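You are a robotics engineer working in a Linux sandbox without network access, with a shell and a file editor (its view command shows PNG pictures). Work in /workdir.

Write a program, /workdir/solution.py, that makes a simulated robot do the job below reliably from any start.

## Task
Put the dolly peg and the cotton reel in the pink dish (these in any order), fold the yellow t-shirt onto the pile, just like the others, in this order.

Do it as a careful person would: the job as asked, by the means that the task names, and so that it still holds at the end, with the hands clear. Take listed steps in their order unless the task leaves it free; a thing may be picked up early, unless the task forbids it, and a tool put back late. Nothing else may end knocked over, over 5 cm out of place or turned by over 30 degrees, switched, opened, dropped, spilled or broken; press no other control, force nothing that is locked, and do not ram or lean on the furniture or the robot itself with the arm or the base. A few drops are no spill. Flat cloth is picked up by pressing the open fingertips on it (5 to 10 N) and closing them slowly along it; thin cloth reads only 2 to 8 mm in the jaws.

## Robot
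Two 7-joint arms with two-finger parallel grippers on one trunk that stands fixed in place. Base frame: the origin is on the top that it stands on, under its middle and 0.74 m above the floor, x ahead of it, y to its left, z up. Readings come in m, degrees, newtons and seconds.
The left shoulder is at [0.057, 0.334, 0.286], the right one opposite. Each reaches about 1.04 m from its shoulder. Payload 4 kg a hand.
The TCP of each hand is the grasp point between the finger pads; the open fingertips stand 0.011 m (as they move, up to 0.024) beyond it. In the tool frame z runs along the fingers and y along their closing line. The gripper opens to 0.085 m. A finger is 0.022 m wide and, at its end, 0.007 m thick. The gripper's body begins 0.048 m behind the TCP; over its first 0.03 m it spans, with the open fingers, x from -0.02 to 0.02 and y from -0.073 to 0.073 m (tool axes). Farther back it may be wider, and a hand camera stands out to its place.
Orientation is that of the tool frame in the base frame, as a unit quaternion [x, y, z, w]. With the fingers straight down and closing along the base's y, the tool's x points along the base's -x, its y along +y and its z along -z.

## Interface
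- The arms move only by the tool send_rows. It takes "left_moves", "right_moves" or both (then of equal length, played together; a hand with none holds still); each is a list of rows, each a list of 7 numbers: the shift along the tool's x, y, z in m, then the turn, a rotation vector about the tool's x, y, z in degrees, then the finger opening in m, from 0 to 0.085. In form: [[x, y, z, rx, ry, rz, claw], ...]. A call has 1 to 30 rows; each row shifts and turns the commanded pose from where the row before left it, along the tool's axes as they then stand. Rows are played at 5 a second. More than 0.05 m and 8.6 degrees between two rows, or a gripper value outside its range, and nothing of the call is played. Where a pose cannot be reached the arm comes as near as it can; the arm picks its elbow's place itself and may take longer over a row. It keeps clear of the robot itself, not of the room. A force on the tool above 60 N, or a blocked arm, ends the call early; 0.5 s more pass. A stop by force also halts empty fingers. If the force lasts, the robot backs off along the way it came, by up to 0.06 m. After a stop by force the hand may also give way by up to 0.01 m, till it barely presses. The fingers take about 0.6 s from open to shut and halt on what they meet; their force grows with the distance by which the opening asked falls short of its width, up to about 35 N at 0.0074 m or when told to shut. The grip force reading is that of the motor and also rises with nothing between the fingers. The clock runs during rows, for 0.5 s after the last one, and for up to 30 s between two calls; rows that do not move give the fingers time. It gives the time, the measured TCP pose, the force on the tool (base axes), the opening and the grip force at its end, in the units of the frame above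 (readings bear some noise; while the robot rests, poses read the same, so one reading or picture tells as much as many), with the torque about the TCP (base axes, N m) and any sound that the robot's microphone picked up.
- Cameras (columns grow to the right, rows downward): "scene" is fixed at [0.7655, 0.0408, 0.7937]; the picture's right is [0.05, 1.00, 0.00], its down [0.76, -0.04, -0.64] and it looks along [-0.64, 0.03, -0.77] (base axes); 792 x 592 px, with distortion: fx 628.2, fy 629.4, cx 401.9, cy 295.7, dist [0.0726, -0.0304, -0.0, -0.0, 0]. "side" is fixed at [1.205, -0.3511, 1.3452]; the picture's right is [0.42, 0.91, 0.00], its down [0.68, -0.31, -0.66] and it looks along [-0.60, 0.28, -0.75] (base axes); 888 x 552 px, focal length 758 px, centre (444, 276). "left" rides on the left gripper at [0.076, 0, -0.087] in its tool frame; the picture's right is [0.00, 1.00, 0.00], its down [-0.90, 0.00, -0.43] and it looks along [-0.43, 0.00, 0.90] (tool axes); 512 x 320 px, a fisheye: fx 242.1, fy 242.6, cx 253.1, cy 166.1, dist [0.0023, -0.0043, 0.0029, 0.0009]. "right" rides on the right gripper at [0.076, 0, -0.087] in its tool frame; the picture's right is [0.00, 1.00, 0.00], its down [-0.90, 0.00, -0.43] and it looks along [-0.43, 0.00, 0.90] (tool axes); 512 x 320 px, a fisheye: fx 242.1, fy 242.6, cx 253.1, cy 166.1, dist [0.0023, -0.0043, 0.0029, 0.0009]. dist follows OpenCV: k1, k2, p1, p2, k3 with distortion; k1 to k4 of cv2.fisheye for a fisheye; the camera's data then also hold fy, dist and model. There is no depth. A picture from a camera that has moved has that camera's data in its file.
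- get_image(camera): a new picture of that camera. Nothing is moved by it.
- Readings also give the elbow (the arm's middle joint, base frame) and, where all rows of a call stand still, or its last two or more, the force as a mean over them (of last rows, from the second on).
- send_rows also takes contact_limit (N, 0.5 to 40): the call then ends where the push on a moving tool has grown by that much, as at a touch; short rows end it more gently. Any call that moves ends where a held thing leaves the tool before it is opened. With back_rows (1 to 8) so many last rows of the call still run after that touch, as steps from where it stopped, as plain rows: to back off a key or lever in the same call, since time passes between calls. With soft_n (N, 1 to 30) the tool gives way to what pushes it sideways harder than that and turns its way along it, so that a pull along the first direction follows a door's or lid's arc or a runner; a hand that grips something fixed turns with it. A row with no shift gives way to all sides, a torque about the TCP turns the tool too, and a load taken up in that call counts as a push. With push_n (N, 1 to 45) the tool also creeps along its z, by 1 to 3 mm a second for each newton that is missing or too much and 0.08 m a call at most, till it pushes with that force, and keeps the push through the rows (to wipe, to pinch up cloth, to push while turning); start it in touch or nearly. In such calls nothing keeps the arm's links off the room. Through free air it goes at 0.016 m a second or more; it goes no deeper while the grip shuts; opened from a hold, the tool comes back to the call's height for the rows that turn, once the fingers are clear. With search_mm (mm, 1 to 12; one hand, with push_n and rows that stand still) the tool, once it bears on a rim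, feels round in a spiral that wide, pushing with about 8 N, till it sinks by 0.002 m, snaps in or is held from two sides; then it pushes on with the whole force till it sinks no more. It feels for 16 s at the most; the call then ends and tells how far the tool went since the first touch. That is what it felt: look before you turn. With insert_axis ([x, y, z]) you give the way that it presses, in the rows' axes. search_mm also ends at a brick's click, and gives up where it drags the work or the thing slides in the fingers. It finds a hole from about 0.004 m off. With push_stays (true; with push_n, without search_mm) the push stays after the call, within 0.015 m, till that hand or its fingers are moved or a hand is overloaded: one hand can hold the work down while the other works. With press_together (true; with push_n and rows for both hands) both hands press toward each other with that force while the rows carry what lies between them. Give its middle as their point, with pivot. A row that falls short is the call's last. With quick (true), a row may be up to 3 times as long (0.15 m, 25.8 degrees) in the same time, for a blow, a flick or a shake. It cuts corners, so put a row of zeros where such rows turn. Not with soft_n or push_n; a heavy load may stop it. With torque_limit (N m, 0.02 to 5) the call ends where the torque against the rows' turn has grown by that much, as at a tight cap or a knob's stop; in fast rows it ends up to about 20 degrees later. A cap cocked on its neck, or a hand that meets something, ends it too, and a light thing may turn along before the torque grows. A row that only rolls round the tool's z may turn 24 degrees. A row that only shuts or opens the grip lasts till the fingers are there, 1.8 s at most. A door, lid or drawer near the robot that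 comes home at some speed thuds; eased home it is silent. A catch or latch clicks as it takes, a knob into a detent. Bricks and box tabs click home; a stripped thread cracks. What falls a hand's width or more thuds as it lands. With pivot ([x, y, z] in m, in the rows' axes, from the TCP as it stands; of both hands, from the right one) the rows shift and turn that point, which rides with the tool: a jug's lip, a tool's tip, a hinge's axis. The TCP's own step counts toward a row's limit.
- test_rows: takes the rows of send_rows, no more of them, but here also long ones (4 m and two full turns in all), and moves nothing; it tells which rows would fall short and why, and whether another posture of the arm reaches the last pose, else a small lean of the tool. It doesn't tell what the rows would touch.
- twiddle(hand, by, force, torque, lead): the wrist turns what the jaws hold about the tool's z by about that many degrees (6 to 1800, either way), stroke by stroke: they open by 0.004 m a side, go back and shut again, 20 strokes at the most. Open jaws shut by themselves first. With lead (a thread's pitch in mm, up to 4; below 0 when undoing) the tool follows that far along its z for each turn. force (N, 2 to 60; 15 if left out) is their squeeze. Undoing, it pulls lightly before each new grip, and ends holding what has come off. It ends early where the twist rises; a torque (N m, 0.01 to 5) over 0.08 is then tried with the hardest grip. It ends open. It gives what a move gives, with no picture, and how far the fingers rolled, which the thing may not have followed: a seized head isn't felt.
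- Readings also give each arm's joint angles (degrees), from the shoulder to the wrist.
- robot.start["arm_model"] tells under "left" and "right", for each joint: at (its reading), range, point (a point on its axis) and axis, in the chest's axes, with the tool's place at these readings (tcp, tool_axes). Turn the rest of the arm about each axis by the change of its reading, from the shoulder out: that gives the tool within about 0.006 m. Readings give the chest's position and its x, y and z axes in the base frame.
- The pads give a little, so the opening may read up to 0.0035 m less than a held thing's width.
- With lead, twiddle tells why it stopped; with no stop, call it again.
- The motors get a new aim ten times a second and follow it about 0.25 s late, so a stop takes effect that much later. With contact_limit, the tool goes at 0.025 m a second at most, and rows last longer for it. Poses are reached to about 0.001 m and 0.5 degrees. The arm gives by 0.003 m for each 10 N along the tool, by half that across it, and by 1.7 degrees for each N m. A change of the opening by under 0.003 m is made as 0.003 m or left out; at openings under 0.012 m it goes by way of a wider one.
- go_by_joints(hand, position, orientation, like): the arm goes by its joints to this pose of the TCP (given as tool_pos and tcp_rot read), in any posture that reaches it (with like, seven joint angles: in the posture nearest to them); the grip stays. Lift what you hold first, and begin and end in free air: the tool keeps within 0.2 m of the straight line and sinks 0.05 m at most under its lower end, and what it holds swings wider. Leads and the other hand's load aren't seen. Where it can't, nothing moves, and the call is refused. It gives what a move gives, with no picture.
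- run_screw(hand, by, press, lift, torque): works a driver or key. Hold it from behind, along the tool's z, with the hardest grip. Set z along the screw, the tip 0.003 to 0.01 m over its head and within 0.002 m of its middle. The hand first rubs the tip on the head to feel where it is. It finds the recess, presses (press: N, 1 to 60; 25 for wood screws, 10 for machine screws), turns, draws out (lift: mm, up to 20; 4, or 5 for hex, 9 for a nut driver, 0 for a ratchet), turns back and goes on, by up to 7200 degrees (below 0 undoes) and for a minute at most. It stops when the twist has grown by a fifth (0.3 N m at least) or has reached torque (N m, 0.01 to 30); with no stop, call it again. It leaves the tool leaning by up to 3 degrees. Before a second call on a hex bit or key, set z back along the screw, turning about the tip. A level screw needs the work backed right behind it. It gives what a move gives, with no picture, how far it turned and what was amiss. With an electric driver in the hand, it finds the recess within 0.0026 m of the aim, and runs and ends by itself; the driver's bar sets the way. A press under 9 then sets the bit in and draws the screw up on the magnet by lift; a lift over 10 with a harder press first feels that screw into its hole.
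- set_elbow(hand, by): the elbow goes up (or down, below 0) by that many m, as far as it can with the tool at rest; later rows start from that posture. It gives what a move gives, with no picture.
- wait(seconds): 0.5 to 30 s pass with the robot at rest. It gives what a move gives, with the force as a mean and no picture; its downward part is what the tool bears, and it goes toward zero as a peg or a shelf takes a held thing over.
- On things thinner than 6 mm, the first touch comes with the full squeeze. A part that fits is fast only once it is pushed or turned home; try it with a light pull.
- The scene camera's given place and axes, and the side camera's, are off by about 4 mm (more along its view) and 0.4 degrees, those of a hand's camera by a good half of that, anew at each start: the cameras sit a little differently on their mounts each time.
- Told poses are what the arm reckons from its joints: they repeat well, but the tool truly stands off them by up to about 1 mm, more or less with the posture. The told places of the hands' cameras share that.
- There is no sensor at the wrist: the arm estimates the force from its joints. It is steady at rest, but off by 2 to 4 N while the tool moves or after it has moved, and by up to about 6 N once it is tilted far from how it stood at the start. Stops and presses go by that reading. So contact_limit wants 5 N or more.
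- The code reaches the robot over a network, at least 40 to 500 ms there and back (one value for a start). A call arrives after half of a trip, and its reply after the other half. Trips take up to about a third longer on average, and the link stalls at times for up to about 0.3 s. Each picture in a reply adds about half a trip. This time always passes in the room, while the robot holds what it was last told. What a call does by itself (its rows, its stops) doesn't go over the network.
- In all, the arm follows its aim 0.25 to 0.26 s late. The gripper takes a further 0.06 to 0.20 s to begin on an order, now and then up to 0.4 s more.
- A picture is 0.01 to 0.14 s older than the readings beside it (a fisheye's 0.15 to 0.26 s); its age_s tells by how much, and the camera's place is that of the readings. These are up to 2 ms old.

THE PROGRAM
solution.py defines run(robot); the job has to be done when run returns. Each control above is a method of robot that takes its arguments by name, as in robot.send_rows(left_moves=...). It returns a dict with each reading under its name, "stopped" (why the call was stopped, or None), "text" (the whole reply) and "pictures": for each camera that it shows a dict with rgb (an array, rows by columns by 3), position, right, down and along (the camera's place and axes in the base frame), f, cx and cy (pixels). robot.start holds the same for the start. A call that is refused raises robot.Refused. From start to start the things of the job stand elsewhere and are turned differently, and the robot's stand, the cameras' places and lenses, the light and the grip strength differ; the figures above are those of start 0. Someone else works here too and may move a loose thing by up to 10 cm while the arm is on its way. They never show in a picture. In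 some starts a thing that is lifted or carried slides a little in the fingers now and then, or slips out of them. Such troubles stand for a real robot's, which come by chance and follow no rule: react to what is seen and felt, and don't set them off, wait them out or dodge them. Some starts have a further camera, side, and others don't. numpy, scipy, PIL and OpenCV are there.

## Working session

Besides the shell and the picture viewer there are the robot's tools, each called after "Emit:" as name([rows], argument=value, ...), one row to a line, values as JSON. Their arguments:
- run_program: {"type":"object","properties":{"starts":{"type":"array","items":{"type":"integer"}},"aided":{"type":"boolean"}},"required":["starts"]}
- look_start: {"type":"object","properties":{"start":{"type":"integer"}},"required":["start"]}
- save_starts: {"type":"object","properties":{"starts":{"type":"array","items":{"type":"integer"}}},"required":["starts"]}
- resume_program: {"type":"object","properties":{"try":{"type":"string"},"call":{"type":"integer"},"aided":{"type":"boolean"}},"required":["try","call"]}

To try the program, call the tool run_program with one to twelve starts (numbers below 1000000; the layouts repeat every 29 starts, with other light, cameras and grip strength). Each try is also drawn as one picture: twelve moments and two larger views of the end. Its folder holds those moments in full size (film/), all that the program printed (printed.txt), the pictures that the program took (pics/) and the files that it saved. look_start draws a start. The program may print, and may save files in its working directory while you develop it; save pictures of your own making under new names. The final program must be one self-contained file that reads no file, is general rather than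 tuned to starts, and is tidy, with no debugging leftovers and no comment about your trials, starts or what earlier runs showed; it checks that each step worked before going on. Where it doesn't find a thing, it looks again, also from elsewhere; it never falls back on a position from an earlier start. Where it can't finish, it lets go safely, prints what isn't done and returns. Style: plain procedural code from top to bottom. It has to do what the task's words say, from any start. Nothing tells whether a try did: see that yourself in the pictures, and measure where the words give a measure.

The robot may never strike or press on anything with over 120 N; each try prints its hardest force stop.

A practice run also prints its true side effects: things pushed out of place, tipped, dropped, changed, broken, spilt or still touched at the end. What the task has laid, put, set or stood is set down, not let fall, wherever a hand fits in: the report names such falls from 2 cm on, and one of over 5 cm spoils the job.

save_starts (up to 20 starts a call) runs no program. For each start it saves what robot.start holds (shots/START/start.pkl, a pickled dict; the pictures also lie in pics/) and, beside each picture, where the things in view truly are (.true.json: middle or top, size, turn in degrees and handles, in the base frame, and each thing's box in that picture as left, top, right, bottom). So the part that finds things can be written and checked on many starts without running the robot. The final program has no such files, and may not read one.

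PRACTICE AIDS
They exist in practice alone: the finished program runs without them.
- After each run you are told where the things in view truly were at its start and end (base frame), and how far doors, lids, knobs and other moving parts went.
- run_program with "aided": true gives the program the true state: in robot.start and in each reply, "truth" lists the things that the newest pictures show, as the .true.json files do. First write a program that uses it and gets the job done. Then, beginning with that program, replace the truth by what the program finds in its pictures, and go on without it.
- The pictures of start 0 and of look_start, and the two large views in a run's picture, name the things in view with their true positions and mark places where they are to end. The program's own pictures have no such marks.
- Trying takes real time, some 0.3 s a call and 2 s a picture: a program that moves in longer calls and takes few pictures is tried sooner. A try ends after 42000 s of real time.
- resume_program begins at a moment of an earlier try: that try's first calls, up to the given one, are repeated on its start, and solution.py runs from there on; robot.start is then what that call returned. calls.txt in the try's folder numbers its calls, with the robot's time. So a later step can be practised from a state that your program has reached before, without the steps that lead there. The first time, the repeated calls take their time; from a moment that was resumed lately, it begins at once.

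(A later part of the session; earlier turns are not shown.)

```bash
cd /workdir/sol; cat 2_sight.py 3_things.py
```

```text
# ---------------------------------------------------------------- seeing

# Hue from, hue to (0 to 180) and least saturation, once the table is made grey.
COLOURS = {"yellow": (19, 34, 140), "pink": (150, 178, 45), "teal": (70, 96, 70),
           "blue": (97, 125, 55), "wood": (8, 28, 50), "any": (0, 180, 60)}
TABLE_SIZE = (0.71, 1.39)


def pixels_of(picture, points):
    """Where points fall in a hand camera's picture, and whether they are in view."""
    ray = points - np.asarray(picture["position"], np.float32)
    x, y, z = (ray @ np.asarray(picture[axis], np.float32) for axis in ("right", "down", "along"))
    off = np.hypot(x, y) + 1e-9
    angle = np.arctan2(off, z)
    scale = angle * np.polyval([*picture["dist"][::-1], 1], angle ** 2) / off
    column, row = x * scale * picture["f"] + picture["cx"], y * scale * picture["fy"] + picture["cy"]
    height, width = picture["rgb"].shape[:2]
    seen = (angle < 1.05) & (column > 1) & (column < width - 2) & (row > 1) & (row < height - 2)
    return column.astype(np.float32), row.astype(np.float32), seen


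def take_picture(robot, hand):
    """A hand camera's picture with the table made grey and the robot's own parts marked."""
    picture = dict(robot.get_image(camera=hand)["pictures"][hand])
    rgb = picture["rgb"].astype(np.float32)
    if hand not in now["gain"]:
        patch = np.stack(np.meshgrid(np.arange(0.12, 0.43, 0.01), SIDE[hand] * np.arange(-0.2, 0.38, 0.01), [0]), -1)
        column, row, seen = pixels_of(picture, patch.reshape(-1, 3))
        samples = rgb[row[seen].astype(int), column[seen].astype(int)]
        dimmest = samples.min(axis=1)
        now["gain"][hand] = 190 / np.median(samples[dimmest >= np.percentile(dimmest, 75)], axis=0)
    picture["rgb"] = np.clip(rgb * now["gain"][hand], 0, 255).astype(np.uint8)
    hsv = cv2.cvtColor(cv2.blur(picture["rgb"], (3, 3)), cv2.COLOR_RGB2HSV)
    hidden = (hsv[..., 2] < 75) & (hsv[..., 1] < 110)
    _, labels = cv2.connectedComponents(cv2.morphologyEx(hidden.astype(np.uint8), cv2.MORPH_OPEN, np.ones((3, 3))))
    hidden = cv2.dilate((hidden & np.isin(labels, labels[-3][labels[-3] > 0])).astype(np.uint8), np.ones((7, 7)))
    pose, half = now[hand], width_in(hand) / 2
    for sign in (1, -1):
        finger = np.array([[x, sign * y, z] for x in (-0.013, 0.013) for y in (half - 0.002, half + 0.011)
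                           for z in (0.002, -0.05)])
        column, row, _ = pixels_of(picture, pose[:3] + rotation(pose).apply(finger))
        cv2.fillConvexPoly(hidden, cv2.convexHull(np.c_[column, row].astype(np.int32)), 1)
    balls = np.r_[skeleton(OTHER[hand], now[OTHER[hand]])[0], skeleton(hand, pose)[0, 15:]]
    for centre, radius in zip(balls, np.r_[RADII, RADII[15:]]):
        ray = centre - picture["position"]
        if ray @ picture["along"] > 0.2 * np.linalg.norm(ray):
            side = np.cross(ray, picture["down"])
            rim = np.array([side, np.cross(ray, side)])
            rim = unit(np.arange(0, 6.28, 0.4)).T @ (rim / np.linalg.norm(rim, axis=1)[:, None])
            column, row, _ = pixels_of(picture, centre + 1.1 * radius * rim)
            cv2.fillPoly(hidden, [np.c_[column, row].astype(np.int32)], 1)
    picture["hidden"] = hidden
    return picture


def from_above(picture, centre, reach, height, cell):
    """The picture laid onto a level plane around a centre; rows run along x, columns along y."""
    reach = np.broadcast_to(reach, 2)
    x, y = (np.arange(c - r, c + r, cell, dtype=np.float32) for c, r in zip(centre, reach))
    points = np.stack(np.broadcast_arrays(x[:, None], y[None], np.float32(height)), axis=-1)
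    column, row, seen = pixels_of(picture, points)
    rgb = cv2.remap(picture["rgb"], column, row, cv2.INTER_LINEAR)
    seen &= cv2.remap(picture["hidden"], column, row, cv2.INTER_NEAREST) == 0
    low, high = now["table"]
    on_table = ((points[..., :2] > low) & (points[..., :2] < high)).all(axis=-1)
    return {"rgb": rgb, "hsv": cv2.cvtColor(rgb, cv2.COLOR_RGB2HSV), "xy": points[..., :2],
            "seen": seen, "known": seen & on_table, "cell": cell}


def coloured(view, *names):
    hue, saturation, value = np.moveaxis(view["hsv"], -1, 0)
    mask = np.zeros(hue.shape, bool)
    for name in names:
        first, last, least = COLOURS[name]
        mask |= (hue >= first) & (hue <= last) & (saturation >= least)
    return mask & (value > 35) & (saturation > 125 - 0.4 * value) & view["known"]


def grown(view, mask, by):
    size = 2 * max(int(round(abs(by) / view["cell"])), 1) + 1
    disc = cv2.getStructuringElement(cv2.MORPH_ELLIPSE, (size, size))
    return (cv2.dilate if by > 0 else cv2.erode)(mask.astype(np.uint8), disc) > 0


def blobs(view, mask, least_area):
    """The connected parts of a mask that are large enough, largest first."""
    count, labels, stats, _ = cv2.connectedComponentsWithStats(mask.astype(np.uint8))
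    order = sorted(range(1, count), key=lambda k: -stats[k, cv2.CC_STAT_AREA])
    return [labels == k for k in order if stats[k, cv2.CC_STAT_AREA] * view["cell"] ** 2 >= least_area]


def box_of(points):
    """Frame (second axis along the longer side) and size of the least rectangle round points."""
    centre, size, degrees = cv2.minAreaRect(np.asarray(points * 1000, np.float32))
    angle = np.radians(degrees + (90 if size[1] > size[0] else 0))
    return (np.array(centre) / 1000, angle), np.sort(size) / 1000


def painted(view, outline):
    """The mask of an outline given in base coordinates."""
    mask = np.zeros(view["known"].shape, np.uint8)
    corners = (outline - view["xy"][0, 0])[:, ::-1] / view["cell"]
    return cv2.fillPoly(mask, [np.round(corners * 8).astype(np.int32)], 1, shift=3) > 0


def overlap(view, mask, outline):
    shape = painted(view, outline) & view["known"]
    return (shape & mask).sum() / max((shape | mask).sum(), 1)


def match(view, mask, outline, angles):
    """The frame in which an outline covers a mask best, and how well (up to 1)."""
    cell = view["cell"]
    evidence = cv2.GaussianBlur(np.where(mask, 1.0, -1.0 * view["known"]).astype(np.float32), (0, 0), 0.004 / cell)
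    best = (-np.inf, None)
    for angle in angles:
        corners = place((np.zeros(2), angle), outline) / cell
        low = np.floor(corners.min(axis=0))
        stamp = np.zeros((np.ceil(corners.max(axis=0)) - low + 1).astype(int), np.uint8)
        cv2.fillPoly(stamp, [np.round((corners - low)[:, ::-1] * 8).astype(np.int32)], 255, cv2.LINE_AA, 3)
        score = cv2.filter2D(evidence, -1, stamp.astype(np.float32), anchor=(0, 0), borderType=cv2.BORDER_CONSTANT)
        spot = np.unravel_index(np.argmax(score), score.shape)
        if score[spot] > best[0]:
            best = (score[spot], (view["xy"][spot] - low * cell, angle))
    return best[1], overlap(view, mask, place(best[1], outline))


def edge_profile(views, axis, band):
    """Places along an axis and how sharp a long, straight edge runs across each."""
    profiles = []
    for view in views:
        shade = cv2.GaussianBlur(np.log(view["rgb"].astype(np.float32) + 10), (0, 0), 0.7)
        step = np.roll(shade, 2, axis) - np.roll(shade, -2, axis)
        step -= (np.roll(step, 4, axis) + np.roll(step, -4, axis)) / 2
        plain = grown(view, view["seen"] & ~coloured(view, "yellow", "pink", "teal"), -0.025)
        across = view["xy"][..., 1 - axis]
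        usable = plain & (across > band[0]) & (across < band[1])
        median = np.ma.median(np.ma.masked_where(np.dstack([~usable] * 3), step), axis=1 - axis)
        strength = np.ma.sqrt((median ** 2).sum(axis=-1))
        profiles.append(np.ma.masked_where(usable.sum(axis=1 - axis) * view["cell"] < 0.2, strength))
    places = np.moveaxis(views[0]["xy"][..., axis], axis, 0)[:, 0]
    return places.astype(float), np.ma.stack(profiles).mean(axis=0).filled(0)


def measure_table(pictures):
    """Keep the corners of the table's top, and of the room that the arms may use over it."""
    now["table"] = (np.full(2, -np.inf), np.full(2, np.inf))
    views = [from_above(picture, (0.25, 0), (0.5, 1.15), 0, 0.004) for picture in pictures]
    x, sharp = edge_profile(views, 0, (-0.35, 0.35))
    edges = np.flatnonzero((x > 0.3) & (sharp > 0.07))
    front = x[edges[0] + np.argmax(sharp[edges[0]:edges[0] + 7])] if len(edges) else 0.5
    y, sharp = edge_profile(views, 1, (front - 0.55, front - 0.01))
    pairs = np.sqrt(sharp + 0.01)
    pairs = pairs[:, None] * pairs * (np.abs(y - y[:, None] - TABLE_SIZE[1]) < 0.018) * (y[:, None] < -0.37) * (y > 0.37)
    right, left = y[list(np.unravel_index(np.argmax(pairs), pairs.shape))]
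    floor = np.mean([coloured(view, "wood")[view["xy"][..., 0] > front].sum() for view in views]) * 0.004 ** 2
    now["table"] = (np.array([front - TABLE_SIZE[0], right]), np.array([front, left]))
    now["room"] = (now["table"][0] - 0.02, now["table"][1] + [0.25 if floor > 0.02 else 0.02, 0.03])


# ---------------------------------------------------------------- finding things

DISH_SIZE, DISH_RIM = (0.10, 0.15), 0.035
PILE_SIZE, PILE_TOP = (0.168, 0.208), 0.042
HEIGHT = {"peg": 0.008, "reel": 0.021, "dish": DISH_RIM, "pile": PILE_TOP, "shirt": 0.025}
POSTS = np.array([SHOULDER["left"][:2], SHOULDER["right"][:2], TRUNK])
POST_RADIUS = 0.052


def survey(robot):
    """Raise both hands, measure the table and keep the pictures for finding things."""
    for hand in sorted(HANDS, key=lambda name: SIDE[name] * now[name][1]):
        stand_up(robot, hand)
    for outward in (False, True):
        low, high = now["table"]
        extent = {"left": high[1], "right": -low[1]}
        ways = {hand: [([0.42, SIDE[hand] * (max(extent[hand] - 0.4, 0.1) if outward else 0.26), 0.38, 0], 0.0)]
                for hand in HANDS}
        move(robot, ways)
        now["pictures"] += [take_picture(robot, hand) for hand in HANDS]
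        measure_table(now["pictures"])
    rest(robot, HANDS)


def rest(robot, hands):
    hands = [hand for hand in hands if np.abs(now[hand] - rest_pose(hand)).max() > 0.02]
    if hands:
        move(robot, {hand: [(at_height(now[hand][:3], max(now[hand][2], 0.14)), None), (rest_pose(hand), None)]
                     for hand in hands})


def spot(picture, name, centre, reach, cell):
    """Frame of a thing in one picture and how fully it shows, or None."""
    view = from_above(picture, centre, reach, HEIGHT[name], cell)
    if name in ("peg", "reel"):
        large = sum(blobs(view, coloured(view, "yellow", "pink", "teal"), 0.003), np.zeros_like(view["known"])) > 0
        mask = coloured(view, "wood", "blue", "yellow") & ~grown(view, large, 0.005)
        mask = grown(view, grown(view, grown(view, mask, 0.003), -0.006), 0.003) & grown(view, view["known"], -0.004)
        found = []
        for blob in blobs(view, mask, 0.0005):
            frame, size = box_of(view["xy"][blob])
            blue = (blob & coloured(view, "blue")).sum() / blob.sum()
            low, high = now["table"]
            if (frame[0] < low + [0.08, 0.012]).any() or (frame[0] > high - 0.008).any() or size[1] > 0.13:
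                continue
            if "dish" in now and gap_to(now["dish"], DISH_SIZE, frame[0]) < 0:
                continue
            if name == "peg" and blue < 0.05 and size[1] > 0.06 and size[0] < 0.03:
                found.append((frame, 1 - abs(size[1] - 0.096) * 10 - abs(size[0] - 0.016) * 20))
            if name == "reel" and 0.022 < size[0] < 0.05 and (blue > 0.05 or size[1] < 0.065):
                found.append((frame, 0.8 + min(blue, 0.2) - abs(size[0] - 0.034) * 20))
        return max(found, key=lambda entry: entry[1], default=None)
    colour = {"dish": "pink", "pile": "teal", "shirt": "yellow"}[name]
    parts = blobs(view, coloured(view, colour), 0.002 if name == "dish" else 0.008)
    if not parts:
        return None
    mask = grown(view, grown(view, parts[0], 0.02), -0.02)
    frame, size = box_of(view["xy"][mask])
    if name == "shirt":
        return frame, (grown(view, mask, 0.01) & view["known"]).sum() / grown(view, mask, 0.01).sum()
    view = from_above(picture, frame[0], 0.2, HEIGHT[name], 0.002)
    mask = grown(view, grown(view, coloured(view, colour), 0.004), -0.004)
    if name == "dish":
        points = view["xy"][grown(view, mask, -0.003)]
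        mask = painted(view, cv2.convexHull(points.astype(np.float32))[:, 0]) & view["known"] | mask if len(points) else mask
    outline = rectangle(DISH_SIZE if name == "dish" else PILE_SIZE)
    frame, _ = match(view, mask, outline, np.radians(np.arange(0, 180, 9)))
    frame, fit = match(view, mask, outline, frame[1] + np.radians(np.arange(-6, 6.1, 1.5)))
    shape = painted(view, place(frame, outline))
    return frame, fit * (shape & view["known"]).sum() / shape.sum()


def look_pose(hand, point, height, other_pose=None):
    """Pose in which a hand's camera stands about that high over a point, and its cost."""
    outward = bearing(point[:2] - SHOULDER[hand][:2])
    poses = []
    for heading in outward + np.radians([0, -30, 30, -60, 60]):
        for lean in ([0.0, 0.0], *(np.radians(tilt) * unit(outward) for tilt in (-30, -15, 15, 30, 45))):
            pose = np.r_[0, 0, 0, heading, lean]
            gaze, camera = rotation(pose).apply([[-0.2, 0, 0.98], [0.076, 0, -0.111]])
            pose[:3] = np.r_[point[:2], 0] - gaze * height - camera
            poses.append(pose)
    return easiest(hand, poses, other_pose, 0.1 * (np.array(poses)[:, 3] - outward) ** 2)


def look_at(robot, hand, point, height):
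    pose, cost = look_pose(hand, point, height)
    if cost < 1.5:
        first = [(at_height(now[hand][:3], 0.13), None)] if now[hand][2] < 0.09 else []
        move(robot, {hand: first + [(pose, 0.0)]})
    return take_picture(robot, hand)


def nearest_hand(point):
    return "left" if point[1] > 0 else "right"


def find(robot, name):
    """Frame of a thing, from the pictures at hand or from new ones, checked by a near look."""
    low, high = now["table"]
    lookouts = [(x, y) for x in (0.3, 0.08) for y in np.linspace(low[1] + 0.2, high[1] - 0.2, 4)]
    pictures = now["pictures"]
    for lookout in [None, *lookouts]:
        if lookout is not None:
            rest(robot, [OTHER[nearest_hand(lookout)]])
            pictures = [look_at(robot, nearest_hand(lookout), np.array(lookout), 0.45)]
        found = [spot(picture, name, (low + high) / 2, (high - low) / 2, 0.003) for picture in pictures]
        for frame, _ in sorted(filter(None, found), key=lambda entry: -entry[1])[:2]:
            hand = nearest_hand(frame[0])
            rest(robot, [OTHER[hand]])
            for _ in range(3):
                picture = look_at(robot, hand, frame[0], 0.3 if name in ("peg", "reel", "dish") else 0.42)
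                near = spot(picture, name, frame[0], 0.25, 0.002)
                if near is None:
                    break
                moved, frame = np.linalg.norm(near[0][0] - frame[0]), near[0]
                log('near', name, near)
                if near[1] > 0.55 and moved < 0.05:
                    now["latest"] = picture
                    return frame
    return None


def find_pile(robot):
    """The pile's frame, with its second axis running from the collar to the fold."""
    frame = find(robot, "pile")
    if frame is None:
        return None
    view = from_above(now["latest"], frame[0], 0.18, PILE_TOP, 0.0015)
    shade = np.log(view["rgb"][..., 1].astype(np.float32) + 5)
    lines = np.abs(cv2.GaussianBlur(shade, (0, 0), 1.5) - cv2.GaussianBlur(shade, (0, 0), 5))
    inner = grown(view, coloured(view, "teal"), -0.014)
    across, along = np.moveaxis(local(frame, view["xy"]), -1, 0)
    marks = [lines[inner & (np.abs(across) < 0.055) & (sign * along > 0.04)].mean() for sign in (-1, 1)]
    return frame[0], frame[1] + (0 if marks[0] > marks[1] else np.pi)


# ---------------------------------------------------------------- the peg, the reel and the dish

# Place in the dish (across, along), opening to come down with, and the width in the jaws.
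SMALL = {"reel": ((0.017, 0.027), 0.058, 0.031), "peg": ((-0.017, -0.008), 0.042, 0.015)}
CARRY_HEIGHT = 0.053


def plan_carry(name, frame, dish, hands=HANDS):
    """Hand and poses to take a small thing and to set it in the dish, with the same pitch."""
    view = from_above(now["latest"], frame[0], 0.1, 0.015, 0.004)
    clutter = view["xy"][coloured(view, "any")]
    clutter = clutter[gap_to(frame, (0.03, 0.11) if name == "peg" else (0.055, 0.055), clutter) > 0]
    grasps = [frame[1]] if name == "peg" else np.radians(np.arange(0, 180, 15))
    sets = [dish[1]] if name == "peg" else dish[1] + np.radians([60, 75, 90, 105, 120])
    choices = []
    for hand in hands:
        for pitch in np.radians(np.arange(-45, 46, 7.5)):
            takes = level_poses([*frame[0], 0.004], grasps, [pitch])
            fingers = frame[0] + 0.034 * np.array([unit(takes[:, 3] + turn).T for turn in (np.pi / 2, -np.pi / 2)])
            room = np.linalg.norm(fingers[:, :, None] - clutter, axis=-1).min(axis=(0, 2), initial=1)
            idle = rest_pose(OTHER[hand])
            take, cost = easiest(hand, takes, idle, np.maximum(1 - room / 0.025, 0) ** 2 * 2 + 0.02 * takes[:, 3] ** 2)
            puts = level_poses([*place(dish, SMALL[name][0]), 0.009], sets, [pitch])
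            put, more = easiest(hand, puts, idle, 0.03 * (puts[:, 3] - take[3]) ** 2)
            choices.append((cost + more + 0.8 * (hand != nearest_hand(frame[0] + dish[0])), hand, take, put))
    return min(choices, key=lambda choice: choice[0])[1:]


def follow(pose, old, new):
    """A pose carried along with a thing from one frame to another."""
    turn = new[1] - old[1]
    lean = np.linalg.norm(pose[4:]) * unit(bearing(pose[4:]) + turn)
    return np.r_[place(new, local(old, pose[:2])), pose[2], pose[3] + turn, lean]


def same_way(frame, like):
    """A symmetric thing's frame, turned by half a turn if that brings it nearer to another."""
    return frame[0], like[1] + wrap(frame[1] - like[1], np.pi)


def contents(picture, dish):
    """Area of the wood and thread that show inside the dish."""
    view = from_above(picture, dish[0], 0.12, 0.015, 0.0015)
    inside = gap_to(dish, DISH_SIZE, view["xy"]) < -0.004
    return (grown(view, coloured(view, "wood", "blue", "yellow"), -0.0015) & inside).sum() * view["cell"] ** 2


def find_dish(robot):
    """Measure the dish anew and keep its frame."""
    frame = None
    if "dish" in now:
        hand = nearest_hand(now["dish"][0])
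        now["latest"] = look_at(robot, hand, now["dish"][0], 0.3)
        found = spot(now["latest"], "dish", now["dish"][0], 0.25, 0.002)
        frame = found[0] if found and found[1] > 0.75 else None
    frame = frame or find(robot, "dish")
    if frame is not None:
        now["dish"] = same_way(frame, now.get("dish", frame))
    return frame is not None


def take_small(robot, name, frame):
    """Grasp the peg or the reel; gives the hand and the pose to set it down in, or None."""
    opening, width = SMALL[name][1:]
    hand, take, put = plan_carry(name, frame, now["dish"])
    rest(robot, [OTHER[hand]])
    for height in (0.13, 0.06):
        move(robot, {hand: [(at_height(take, height), opening)]})
        now["latest"] = take_picture(robot, hand)
        seen = spot(now["latest"], name, frame[0], 0.16, 0.001)
        if seen is None or np.linalg.norm(seen[0][0] - frame[0]) > 0.02:
            return None
        if height > 0.1:
            frame = seen[0]
            _, take, put = plan_carry(name, frame, now["dish"], [hand])
    move(robot, {hand: [(take, opening)]}, contact_limit=12)
    if now[hand][2] < 0.012:
        set_grip(robot, {hand: [0.0, 0.0]})
        if width - 0.008 < width_in(hand) < width + 0.014:
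            return hand, put
        set_grip(robot, {hand: [opening]})
    move(robot, {hand: [(at_height(now[hand], 0.13), None)]})
    return None


def set_in_dish(robot, name, hand, put):
    """Carry what the hand holds low over the table and set it down in the dish."""
    width = width_in(hand)
    over = at_height(put, CARRY_HEIGHT)
    move(robot, {hand: [(at_height(now[hand], CARRY_HEIGHT), None)]}, pace=0.02)
    for _ in range(3):
        if width_in(hand) < width - 0.007:
            break
        move(robot, {hand: [(over, None)]}, pace=0.03)
        seen = spot(take_picture(robot, hand), "dish", now["dish"][0], 0.25, 0.002)
        if seen and np.linalg.norm(seen[0][0] - now["dish"][0]) < 0.012:
            break
        move(robot, {hand: [(raised(over, 0.12), None)]}, pace=0.03)
        seen = spot(take_picture(robot, hand), "dish", now["dish"][0], 0.3, 0.002)
        if seen and seen[1] > 0.5:
            dish = same_way(seen[0], now["dish"])
            put, over = follow(put, now["dish"], dish), follow(over, now["dish"], dish)
            now["dish"] = dish
    if width_in(hand) > width - 0.007:
        move(robot, {hand: [(put, None)]}, contact_limit=7)
    set_grip(robot, {hand: [width + 0.011] * 2})
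    move(robot, {hand: [(at_height(now[hand], 0.07), None), (at_height(now[hand], 0.13), 0.0)]}, pace=0.025)


def put_in_dish(robot, name):
    """Put the peg or the reel in the dish and see that it lies there."""
    for _ in range(6):
        if not find_dish(robot):
            return False
        before = contents(now["latest"], now["dish"])
        frame = find(robot, name)
        if frame is None:
            return False
        held = take_small(robot, name, frame)
        if held:
            set_in_dish(robot, name, *held)
            rest(robot, [held[0]])
            if find_dish(robot) and contents(now["latest"], now["dish"]) > before + 0.0003:
                return True
        rest(robot, HANDS)
        now["pictures"] = [take_picture(robot, hand) for hand in HANDS] + now["pictures"][2:]
    return False


def dish_way_gap(start, goal, obstacles):
    """Least gap between the dish, sliding from one frame to another, and some points."""
    frames = [(start[0] + s * (goal[0] - start[0]), start[1] + s * (goal[1] - start[1])) for s in np.linspace(0.15, 1, 7)]
    return min(min(gap_to(frame, DISH_SIZE, POSTS).min() - POST_RADIUS,
                   gap_to(frame, DISH_SIZE, obstacles).min(initial=1)) for frame in frames)


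def plan_slide(goals, costs):
    """Hand, rim grip and goal for sliding the dish to the best of some frames."""
    dish, choices = now["dish"], []
    for goal, cost in zip(goals, costs):
        for hand in HANDS:
            for rim, along in (((0.047, -0.025), 0), ((-0.047, -0.025), 0), ((0.01, -0.072), np.pi / 2)):
                grips = level_poses([*place(dish, rim), 0.022], [dish[1] + along], np.radians([-30, -15, 0, 15, 30]))
                idle = rest_pose(OTHER[hand])
                middle = ((dish[0] + goal[0]) / 2, (dish[1] + goal[1]) / 2)
                later = sum(strain(hand, [follow(grip, dish, frame) for grip in grips], idle) for frame in (middle, goal))
                grip, total = easiest(hand, grips, idle, later + 0.03 * grips[:, 3] ** 2)
                choices.append((cost + total + 0.8 * (hand != nearest_hand(dish[0] + goal[0])), hand, grip, goal))
    return min(choices, key=lambda choice: choice[0])[1:]


def slide_dish(robot, goals, costs):
    """Slide the dish by its rim to one of some frames and see that it got there."""
    for _ in range(4):
        hand, grip, goal = plan_slide(goals, costs)
        rest(robot, [OTHER[hand]])
        move(robot, {hand: [(at_height(grip, 0.14), 0.026)]})
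        seen = spot(take_picture(robot, hand), "dish", now["dish"][0], 0.25, 0.002)
        if seen and np.linalg.norm(seen[0][0] - now["dish"][0]) < 0.01:
            move(robot, {hand: [(at_height(grip, 0.055), None)]})
            if move(robot, {hand: [(grip, None)]}, contact_limit=8):
                set_grip(robot, {hand: [0.012, 0.0, 0.0]})
                move(robot, {hand: [(raised(follow(grip, now["dish"], goal), 0.001), None)]}, pace=0.018)
                now["dish"] = (goal[0] + now[hand][:2] - follow(grip, now["dish"], goal)[:2], goal[1])
                set_grip(robot, {hand: [0.024] * 2})
            move(robot, {hand: [(at_height(now[hand], 0.07), None), (at_height(now[hand], 0.13), 0.0)]}, pace=0.025)
        rest(robot, [hand])
        if not find_dish(robot):
            return False
        if np.linalg.norm(now["dish"][0] - goal[0]) < 0.02 and abs(now["dish"][1] - goal[1]) < 0.2:
            return True
    return False


def make_room(robot, zone, obstacles):
    """Slide the dish out of the zone (frame and size) where the shirt will be spread."""
    dish, (low, high) = now["dish"], now["table"]
    rim = rectangle(DISH_SIZE)
    if gap_to(*zone, place(dish, rim)).min() > 0.03:
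        return True
    options = []
    for x in np.arange(0.1, high[0], 0.025):
        for y in np.arange(low[1] + 0.05, high[1], 0.025):
            for turn in np.radians([0, -30, 30, -60, 60, -90, 90]):
                goal = (np.array([x, y]), dish[1] + turn)
                corners = place(goal, rim)
                if (corners > low + 0.012).all() and (corners < high - 0.012).all():
                    clear = min(gap_to(*zone, corners).min(), 0.07)
                    options.append((25 * (0.07 - clear) + np.linalg.norm(goal[0] - dish[0]) + 0.1 * abs(turn), goal))
    options.sort(key=lambda option: option[0])
    free = []
    for cost, goal in options:
        fresh = all(np.linalg.norm(goal[0] - other[0]) + 0.07 * abs(goal[1] - other[1]) > 0.05 for _, other in free)
        if fresh and dish_way_gap(dish, goal, obstacles) > 0.012:
            free.append((cost, goal))
            if len(free) == 20:
                break
    return bool(free) and slide_dish(robot, [goal for _, goal in free], [cost for cost, _ in free])
```

```bash
cd /workdir/sol; cat 4_cloth.py
```

```text
# ---------------------------------------------------------------- handling cloth

PINCH = 0.04  # opening with which the fingertips are pressed on the cloth


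def settle(choices):
    """For each hand the least strained of its poses, given the other's; and their cost."""
    poses = {hand: easiest(hand, choices[hand], rest_pose(OTHER[hand]) + [0, 0, 9, 0, 0, 0])[0] for hand in choices}
    costs = {}
    for hand in [*choices] * 2:
        poses[hand], costs[hand] = easiest(hand, choices[hand], poses.get(OTHER[hand]))
    return poses, sum(costs.values())


def leaning(point, heading):
    """Poses at a point with the fingers leaning every way."""
    steps = np.radians(np.arange(-60, 61, 7.5))
    leans = np.stack(np.meshgrid(steps, steps), axis=-1).reshape(-1, 2)
    leans = leans[np.linalg.norm(leans, axis=1) < 1.1]
    return np.c_[np.tile([*point, heading], (len(leans), 1)), leans]


def plan_pair(spots, headings, ends, turn=0.0, orders=(HANDS, HANDS[::-1])):
    """Hands for two spots, with their poses to pinch them and their poses at the ends."""
    plans = []
    for hands in orders:
        options = []
        for hand, spot, given in zip(hands, spots, headings):
            outward = bearing(spot[:2] - SHOULDER[hand][:2])
            first = outward + wrap(given - outward, np.pi)
            options.append([first, first - np.pi * np.sign(first - outward)])
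        for pair in [(a, b) for a in options[0] for b in options[1]]:
            takes, cost = settle({hand: np.array([[*spot, heading, *(pitch * unit(heading))] for pitch in PITCHES])
                                  for hand, spot, heading in zip(hands, spots, pair)})
            puts, more = settle({hand: leaning(end, heading + turn) for hand, end, heading in zip(hands, ends, pair)})
            rolls = sum((takes[hand][3] - now[hand][3]) ** 2 for hand in hands)
            plans.append((cost + more + 0.02 * rolls, hands, takes, puts))
    log('pair', [round(plan[0], 2) for plan in plans], *min(plans, key=lambda entry: entry[0])[1:])
    return min(plans, key=lambda entry: entry[0])[1:]


def backed(pose, height):
    """A pose drawn back along its fingers to a height."""
    axis = rotation(pose).apply([0, 0, 1])[0]
    return np.r_[pose[:3] + axis * (height - pose[2]) / axis[2], pose[3:]]


def holding(hands):
    return all(width_in(hand) > 0.002 for hand in hands)


def pinch(robot, poses, above=0.08):
    """Press the open fingertips on the cloth and shut them; true if every hand has some."""
    ways = {hand: [(backed(pose, above), PINCH), (backed(pose, pose[2] + 0.011 * np.linalg.norm(pose[4:])), PINCH)]
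            for hand, pose in poses.items()}
    move(robot, ways)
    set_grip(robot, {hand: [PINCH, 0.75 * PINCH, 0.5 * PINCH, 0.0] for hand in poses}, push_n=8)
    return holding(poses)


def let_go(robot, hands):
    """Open the fingers where they are and draw them back."""
    set_grip(robot, {hand: [0.03] for hand in hands})
    clear = {hand: backed(now[hand], now[hand][2] + 0.04) for hand in hands}
    move(robot, {hand: [(pose, None), (raised(pose, 0.07), None)] for hand, pose in clear.items()})


def carry(robot, ways, pace=0.045):
    """Take held cloth along ways of bare targets; true if it is still held at their ends."""
    held = [hand for hand in ways if holding([hand])]
    move(robot, {hand: [(target, None) for target in way] for hand, way in ways.items()}, pace)
    return not now["reply"]["stopped"] and holding(held)


def cloth_in(picture, centre, height=0.005):
    """The view from above around a centre and the shirt's mask in it."""
    low, high = now["table"]
    now["table"] = (low - 0.02, high + 0.02)
    view = from_above(picture, centre, 0.42, height, 0.002)
    now["table"] = (low, high)
    parts = blobs(view, grown(view, grown(view, coloured(view, "yellow"), -0.004), 0.004), 0.004)
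    return view, sum(parts, np.zeros_like(view["known"])) > 0


def corner_of(view, mask, direction, inset):
    """A spot just inside the mask's farthest point in a direction, and the corner's direction."""
    points = view["xy"][mask]
    tip = points[np.argmax(points @ direction)]
    outward = bearing(tip - points[np.linalg.norm(points - tip, axis=1) < 0.045].mean(axis=0))
    return tip - inset * unit(outward), outward


def notch_of(view, mask):
    """A spot just inside the deepest notch of a heap, where its layers part."""
    outline = max(cv2.findContours(mask.astype(np.uint8), cv2.RETR_EXTERNAL, cv2.CHAIN_APPROX_NONE)[0], key=len)
    hull = cv2.convexHull(outline)
    column, row = max(outline[:, 0], key=lambda point: cv2.pointPolygonTest(hull, point.astype(float), True))
    outward = bearing(view["xy"][row, column] - view["xy"][mask].mean(axis=0))
    return view["xy"][row, column] - V["notch"] * unit(outward), outward


# ---------------------------------------------------------------- spreading the shirt

# Half the flat shirt, across from its middle and down from its shoulders.
HALF = np.array([(0, 0.018), (0.05, 0), (0.146, 0.022), (0.255, 0.076), (0.215, 0.166), (0.15, 0.14), (0.15, 0.42)])
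SLEEVE_GRIP, HEM_GRIP = np.array([0.238, 0.083]), np.array([0.137, 0.404])
FOLD = 0.083  # the side folds lie this far from the middle


def choose_work_place():
    """Keep where the shirt's middle will lie, and the side on which the pile is."""
    low, high = now["table"]
    side = np.sign(now["pile"][0][1] - (low[1] + high[1]) / 2)
    edge = (side * place(now["pile"], rectangle(PILE_SIZE))[:, 1]).min()
    now["side"], now["work"] = side, np.array([min(high[0], 0.55) - 0.235, side * min(0, edge - 0.27)])


def draw_out(robot, first, second):
    """Hang the shirt from one hand, trail it over the table and give the other its far corner."""
    side, (x, y) = now["side"], now["work"]
    frame = find(robot, "shirt")
    if frame is None:
        return False
    spot, outward = notch_of(*cloth_in(now["latest"], frame[0], 0.025))
    aside = np.r_[0.38, side * max(0.26, side * spot[1] + 0.33, side * y + 0.55), 0.36, 0, 0, 0]
    pose, _ = easiest(first, level_poses([*spot, 0.018], outward + np.radians([-30, -15, 0, 15, 30]) + V["turn1"]), aside)
    move(robot, {first: [(at_height(now[first], max(now[first][2], 0.2)), None)], second: [(aside, None)]})
    if not pinch(robot, {first: pose}, 0.12):
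        return False
    start, end = [x + 0.08, y + side * 0.21], [x + 0.08, y - side * 0.22]
    middle = 0.6 * spot + 0.4 * np.array(start)
    if not carry(robot, {first: [[*spot, 0.15], [*middle, 0.42], [*start, 0.56], [*start, 0.44], [*end, 0.05]]}):
        return False
    view, mask = cloth_in(look_at(robot, second, np.array([x + 0.08, y + side * 0.16]), 0.36), now["work"], 0.01)
    show(robot, 'trail', view, mask)
    if not mask.any():
        return False
    points = view["xy"][mask]
    farthest = points[np.argmax(np.linalg.norm(points - now[first][:2], axis=1))]
    spot, outward = corner_of(view, mask, unit(bearing(farthest - now[first][:2])), 0.017)
    pose, _ = easiest(second, level_poses([*spot, 0.008], outward + np.radians([-20, 0, 20])))
    return pinch(robot, {second: pose})


def find_sleeve(robot, first, second):
    """Lay the shirt down between the hands and take the sleeve that falls out at the far side."""
    side, (x, y) = now["side"], now["work"]
    span = min(np.linalg.norm(now[first][:3] - now[second][:3]) - 0.02, 0.46)
    ways = {}
    for hand, sign in ((first, -side), (second, side)):
        across = y + sign * span / 2
        ways[hand] = [[now[hand][0], across, 0.1], [x + 0.2, across, 0.42], [x + 0.2, across, 0.3], [x - 0.07, across, 0.035]]
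    if not carry(robot, ways):
        return False
    let_go(robot, [first])
    view, mask = cloth_in(look_at(robot, first, np.array([x + 0.12, y - side * 0.02]), 0.42), now["work"])
    show(robot, 'diag', view, mask)
    if not mask.any():
        return False
    spot, outward = corner_of(view, mask, unit(side * 0.45), 0.018)
    pose, _ = easiest(first, level_poses([*spot, 0.008], outward + np.radians([70, 90, 110]) + V["turn3"]))
    return pinch(robot, {first: pose})


def lay_flat(robot, sleeve, hem):
    """Hang the shirt by a sleeve and the hem corner below it and draw it onto the table."""
    x, y = now["work"]
    out = min(now["table"][1][0] + V["over"], now["room"][1][0] - 0.09)
    apart = SIDE[sleeve] * V["span"] / 2
    near = y - SIDE[sleeve] * 0.032
    ys = {sleeve: near + apart, hem: near - apart}
    drop = {sleeve: 0.0, hem: V["drop"]}
    low = 0.5 if out < now["table"][1][0] + 0.05 else V["low"]
    ways = {hand: [at_height(now[hand][:3], 0.1), [x + 0.1, ys[hand], 0.56 - drop[hand]], [out, ys[hand], 0.56 - drop[hand]],
                   [out, ys[hand], low - drop[hand]]] for hand in HANDS}
    if not carry(robot, ways):
        return False
    show(robot, 'hang')
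    ways = {sleeve: [[x - 0.155, ys[sleeve], 0.17], [x - FOLD - 0.01, ys[sleeve], 0.145]],
            hem: [[x - 0.125, ys[hem], 0.04], [x - FOLD - 0.01, ys[hem], 0.05]]}
    return carry(robot, ways)


# ---------------------------------------------------------------- folding

def fold_near_side(robot, sleeve, hem):
    """Lay the side that the hands hold over the shirt's back."""
    x = now["work"][0]
    ways = {hand: [[x + grip[0] - 2 * FOLD, now[hand][1], 0.015]] for hand, grip in ((sleeve, SLEEVE_GRIP), (hem, HEM_GRIP))}
    done = carry(robot, ways, 0.03)
    let_go(robot, HANDS)
    return done


def look_over(robot, centre, height):
    """The shirt's mask from above, with both hands free."""
    hand = nearest_hand(centre)
    aside = rest_pose(OTHER[hand])
    aside[1] = SIDE[OTHER[hand]] * max(0.26, SIDE[OTHER[hand]] * centre[1] + 0.38)
    move(robot, {hand: [(look_pose(hand, centre, height, aside)[0], 0.0)], OTHER[hand]: [(aside, 0.0)]})
    return cloth_in(take_picture(robot, hand), centre)


def fit_outline(view, mask, outline, angle):
    frame, _ = match(view, mask, outline, angle + np.radians(np.arange(-30, 31, 6)))
    return match(view, mask, outline, frame[1] + np.radians(np.arange(-4, 4.1, 1)))


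def fold_far_side(robot, sleeve, hem):
    """Take the far sleeve and hem corner, draw the shirt outward and lay them over its back."""
    view, mask = look_over(robot, now["work"] + [0.07, 0], 0.52)
    far = -SIDE[sleeve]
    outline = np.r_[HALF, [(-FOLD, 0.42), (-FOLD, 0.008), (-0.05, 0)]] * [far, 1]
    frame, fit = fit_outline(view, mask, outline, far * np.pi / 2)
    show(robot, 'one %.2f' % fit, view, mask, place(frame, outline))
    spots = []
    for grip, direction in ((SLEEVE_GRIP, (0.94, -0.34)), (HEM_GRIP, (0.707, 0.707))):
        close = mask & (np.linalg.norm(view["xy"] - place(frame, grip * [far, 1]), axis=-1) < 0.09)
        if not close.any():
            return False
        spots.append(corner_of(view, close, place((0, frame[1]), np.array(direction) * [far, 1]), 0.018)[0])
    shifted = (frame[0] + [V["shift"], 0], frame[1])
    ends = [np.r_[place(shifted, [far * (2 * FOLD - grip[0]), grip[1]]), 0.018] for grip in (SLEEVE_GRIP, HEM_GRIP)]
    _, takes, puts = plan_pair([np.r_[spot, 0.008] for spot in spots], [frame[1]] * 2, ends, orders=[(sleeve, hem)])
    if not pinch(robot, takes):
        return False
    ways = {}
    for hand, (across, along) in ((sleeve, SLEEVE_GRIP), (hem, HEM_GRIP)):
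        ways[hand] = [at_height(now[hand][:3], 0.02), [*place(shifted, [far * (across - 0.008), along]), 0.02],
                      [*place(shifted, [far * (FOLD + 0.005), along]), 0.9 * (across - FOLD) + 0.005], puts[hand]]
    done = carry(robot, ways, 0.035)
    let_go(robot, HANDS)
    now["shirt"] = shifted
    return done


def fold_in_half(robot):
    """Lay the hem on the shoulders."""
    view, mask = look_over(robot, place(now["shirt"], [0, 0.21]), 0.5)
    if not mask.any():
        return False
    box, size = box_of(view["xy"][mask])
    box = same_way(box, now["shirt"])
    show(robot, 'strip %.3f %.3f' % tuple(size), view, mask, place(box, rectangle(size)))
    inside = local(box, view["xy"][mask])
    hem = inside[inside[:, 1] > size[1] / 2 - 0.06]
    sides = np.percentile(hem[:, 0], [1, 99]) + [V["hemin"], -V["hemin"]]
    spots = [[across, hem[np.abs(hem[:, 0] - across) < 0.015, 1].max(initial=0.15) - 0.016] for across in sides]
    ends = [[across - sides.mean(), 0.025 - size[1] / 2] for across in sides]
    hands, takes, puts = plan_pair([np.r_[place(box, spot), 0.012] for spot in spots], [box[1] + V["turnh"]] * 2,
                                   [np.r_[place(box, end), 0.025] for end in ends])
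    if not pinch(robot, takes):
        return False
    ways = {}
    for hand in hands:
        begin, end = now[hand], puts[hand]
        ways[hand] = [raised(begin, 0.015), at_height(0.75 * begin + 0.25 * end, 0.125), at_height(0.5 * begin + 0.5 * end, 0.175),
                      at_height(0.25 * begin + 0.75 * end, 0.125), end]
    done = carry(robot, ways, 0.035)
    let_go(robot, HANDS)
    now["shirt"] = (place(box, [0, -size[1] / 2]), box[1])
    return done


def put_on_pile(robot):
    """Take the folded shirt by its shoulders and lay it, turned over, on the pile."""
    view, mask = look_over(robot, place(now["shirt"], [0, 0.1]), 0.42)
    if not mask.any():
        return False
    box, fit = fit_outline(view, mask, rectangle((0.175, 0.215)), now["shirt"][1])
    inside = local(box, view["xy"][mask])
    low, high = np.percentile(inside, [1, 99], axis=0)
    show(robot, 'packet %.3f %.3f' % tuple(high - low), view, mask, place(box, rectangle((0.175, 0.215))))
    sides = np.array([low[0] + V["endin"], high[0] - V["endin"]])
    spots = [[across, inside[np.abs(inside[:, 0] - across) < 0.012, 1].min(initial=0) + V["enddeep"]] for across in sides]
    pile = now["pile"]
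    ends = [np.array([sides.mean() - across, along - (low[1] + high[1]) / 2]) for across, along in spots]
    turn = wrap(pile[1] + np.pi - box[1])
    hands, takes, puts = plan_pair([np.r_[place(box, spot), 0.02] for spot in spots], [box[1] + V["turnp"]] * 2,
                                   [np.r_[place(pile, end), PILE_TOP + 0.02] for end in ends], turn)
    if not pinch(robot, takes):
        return False
    length = high[1] - low[1] - V["enddeep"]
    top = PILE_TOP + length + 0.05
    begin = place(box, [sides.mean(), low[1] + V["enddeep"] + 0.08])
    finish = place(pile, [0, (high[1] - low[1]) / 2 - 0.01])
    centre = np.mean([now[hand][:2] for hand in hands], axis=0)
    ways = {hand: [raised(now[hand], 0.02)] for hand in hands}
    for hand, end in zip(hands, ends):
        for share in (0, 0.25, 0.5, 0.75, 1):
            frame = (begin + share * (finish - begin), box[1] + share * turn)
            spot = place(frame, local((centre, box[1]), now[hand][:2]))
            ways[hand].append([*spot, top, now[hand][3] + share * turn])
        ways[hand] += [[*place(pile, [end[0], (high[1] - low[1]) / 2 - 0.01]), PILE_TOP + length + 0.01], puts[hand]]
    if not carry(robot, {hand: way[:-2] for hand, way in ways.items()}, 0.04):
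        return False
    show(robot, 'over')
    done = carry(robot, {hand: way[-2:] for hand, way in ways.items()}, 0.025)
    let_go(robot, HANDS)
    return done
```

```bash
cd /workdir/sol; cat 9_run.py dev.py build.sh variants.py; ls /workdir /workdir/sim /workdir/tries 2>/dev/null | head -80
```

```text
def begin(robot):
    now.clear()
    now.update(grip={hand: 0.085 for hand in HANDS}, gain={}, pictures=[],
               table=(np.array([-0.16, -0.4]), np.array([0.5, 0.4])),
               room=(np.array([-0.2, -0.44]), np.array([0.6, 0.44])))
    note(robot.start)


def run(robot):
    begin(robot)
    survey(robot)
    log('table', now['table'], now['room'])
    now['pile'] = find_pile(robot)
    log('pile', now['pile'][0], np.degrees(now['pile'][1]))
    heap = find(robot, 'shirt')
    view = from_above(now['latest'], heap[0], 0.2, 0.025, 0.01)
    obstacles = view['xy'][coloured(view, 'yellow', 'teal')]
    for name in ('reel', 'peg'):
        ok = put_in_dish(robot, name)
        print(name, ok, end=' ')
    choose_work_place()
    zone = ((now['work'] + [0.08, 0], np.pi / 2), (0.56, 0.54))
    print('room', make_room(robot, zone, obstacles), np.round(now['dish'][0], 2), end=' ')
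    first = "right" if now['side'] > 0 else "left"
    second = OTHER[first]
    for step, args in ((draw_out, (first, second)), (find_sleeve, (first, second)), (lay_flat, (first, second)), (peek, (first, second)),
                       (fold_near_side, (first, second)), (fold_far_side, (first, second)), (fold_in_half, ()), (put_on_pile, ())):
        ok = step(robot, *args)
        log('STEP', step.__name__, ok)
        if not ok:
            print('failed', step.__name__)
            show(robot, 'failed')
            return
    view, mask = look_over(robot, now['pile'][0], 0.42)
    show(robot, 'end', view, mask)


import time as _time, json as _json, traceback as _tb
np.set_printoptions(precision=3, suppress=True, linewidth=220)
_T0 = _time.time()
def log(*a):
    with open('log.txt', 'a') as f: print(*a, file=f)
def _truth(r):
    t = r.get('truth')
    return t if isinstance(t, list) else (t or {}).get('things', [])
class Spy:
    def __init__(s, robot): s.r = robot; s.start = robot.start; s.Refused = robot.Refused; s.n = 0; s.truth = {t['name']: t for t in _truth(robot.start)}
    def __getattr__(s, name):
        def call(**kw):
            import inspect
            who = '/'.join(f.function for f in inspect.stack(0)[1:5] if f.function not in ('move', 'set_grip', '<listcomp>', 'run', '_run'))
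            s.n += 1
            if _time.time() - _T0 > V.get('limit', 7000): raise TimeoutError
            try: r = getattr(s.r, name)(**kw)
            except s.Refused as e: log(s.n, name, who, 'REFUSED', e); raise
            for t in _truth(r): s.truth[t['name']] = t
            opts = {k: (len(v) if k.endswith('moves') else v) for k, v in kw.items() if k not in ('position', 'orientation', 'like')}
            line = f"{s.n} t={r.get('time', 0):.1f} real={_time.time() - _T0:.0f} {who} {opts}"
            if name == 'get_image':
                with open('state_%03d.json' % s.n, 'w') as f: _json.dump({'poses': {h: now[h].tolist() for h in HANDS}, 'open': {h: width_in(h) for h in HANDS}, 'gain': {h: g.tolist() for h, g in now['gain'].items()}, 'table': np.array(now['table']).tolist(), 'truth': _truth(r), 'who': who}, f)
            elif 'left_tool_pos' in r:
                for h in HANDS:
                    if h + '_moves' in kw or kw.get('hand') == h:
                        line += f"\n      {h[0]} {r[h + '_tool_pos']} F{r[h + '_force']} o{r[h + '_opening']} g{r[h + '_finger_force']} q{[round(q) for q in r[h + '_joint angles']]}"
                if r['stopped']: line += '\n      STOP ' + str(r['stopped'])
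                for l in r['text'].split('\n'):
                    if l and not l.startswith(('time', 'left_', 'right_', 'chest', 'truth')) and 'joints allow' not in l: line += '\n      # ' + l[:300]
            log(line)
            return r
        return call
_run = run
def run(robot):
    global SPY
    SPY = Spy(robot)
    try: _run(SPY)
    except Exception:
        log(_tb.format_exc()); print(_tb.format_exc()[-300:])
import os as _os
START = int(_os.getcwd().split('start')[-1])
V = dict(notch=0.02, turn1=0.0, turn3=0.0, over=0.10, span=0.34, drop=0.08, low=0.3, shift=0.08, hemin=0.025, turnh=0.0, endin=0.022, enddeep=0.022, turnp=0.0)
exec(open('/workdir/sol/variants.py').read())
_shown = [0]
def show(robot, tag, view=None, mask=None, outline=None):
    _shown[0] += 1; name = 'v%02d_%s' % (_shown[0], tag.split()[0])
    if view is not None:
        im = view['rgb'][..., ::-1].copy(); im[~view['known']] //= 2
        im[cv2.Canny(mask.astype('u1') * 255, 1, 2) > 0] = (255, 0, 0)
        if outline is not None: cv2.polylines(im, [((outline - view['xy'][0, 0]) / view['cell'])[:, ::-1].astype('i4')], True, (0, 0, 255), 1)
        cv2.putText(im, tag, (4, im.shape[0] - 8), 0, .55, (0, 0, 255), 2); cv2.imwrite(name + '_top.png', im)
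    if view is None or V.get('all', 1):
        spot = np.r_[now['work'] + [0.08, 0], 0.1]; best = None
        for cam in ('scene', 'side'):
            c = robot.start['pictures'].get(cam)
            if c:
                d = spot - c['position']; z = d @ c['along']; h, w = c['rgb'].shape[:2]
                room = min((w / 2 - abs(d @ c['right']) / z * c['f']), (h / 2 - abs(d @ c['down']) / z * c['f'])) * z / c['f']
                score = min(room, .33) - .02 * z
                if best is None or score > best[0]: best = (score, cam)
        p = robot.get_image(camera=best[1])['pictures'][best[1]]; cv2.imwrite(name + '_cam.png', p['rgb'][..., ::-1])
    t = SPY.truth.get('yellow t-shirt', {})
    log('SHOW', tag, {k: t.get(k) for k in ('centre', 'own_corners', 'neck', 'lies_open', 'top_z')})
def peek(robot, a, b):
    view, mask = cloth_in(take_picture(robot, a), now['work']); take_picture(robot, b); show(robot, 'laid', view, mask); return True

_plan = plan
def plan(ways):
    tr = _plan(ways); n = len(next(iter(tr.values())))
    for h in tr:
        c = [strain(h, tr[h][k, :6], tr[OTHER[h]][k, :6] if OTHER[h] in tr else None)[0] for k in range(n)]
        if max(c) > 0.8: log('   STRAIN', h, np.round(max(c), 2), int(np.argmax(c)), '/', n, tr[h][np.argmax(c), :6])
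    return tr
cd /workdir/sol; cat [1-9]_*.py > /workdir/tmp/clean.py; cat /workdir/tmp/clean.py dev.py > /workdir/solution.py; python -c "import ast;ast.parse(open('/workdir/solution.py').read())"

/workdir:
pics
runs
shots
sim
sol
solution.py
start0
tmp

/workdir/sim:
cloth.py
go.py
go2.py
heap0.npy
jit.py
mock.py
t1.py
t2.py
```

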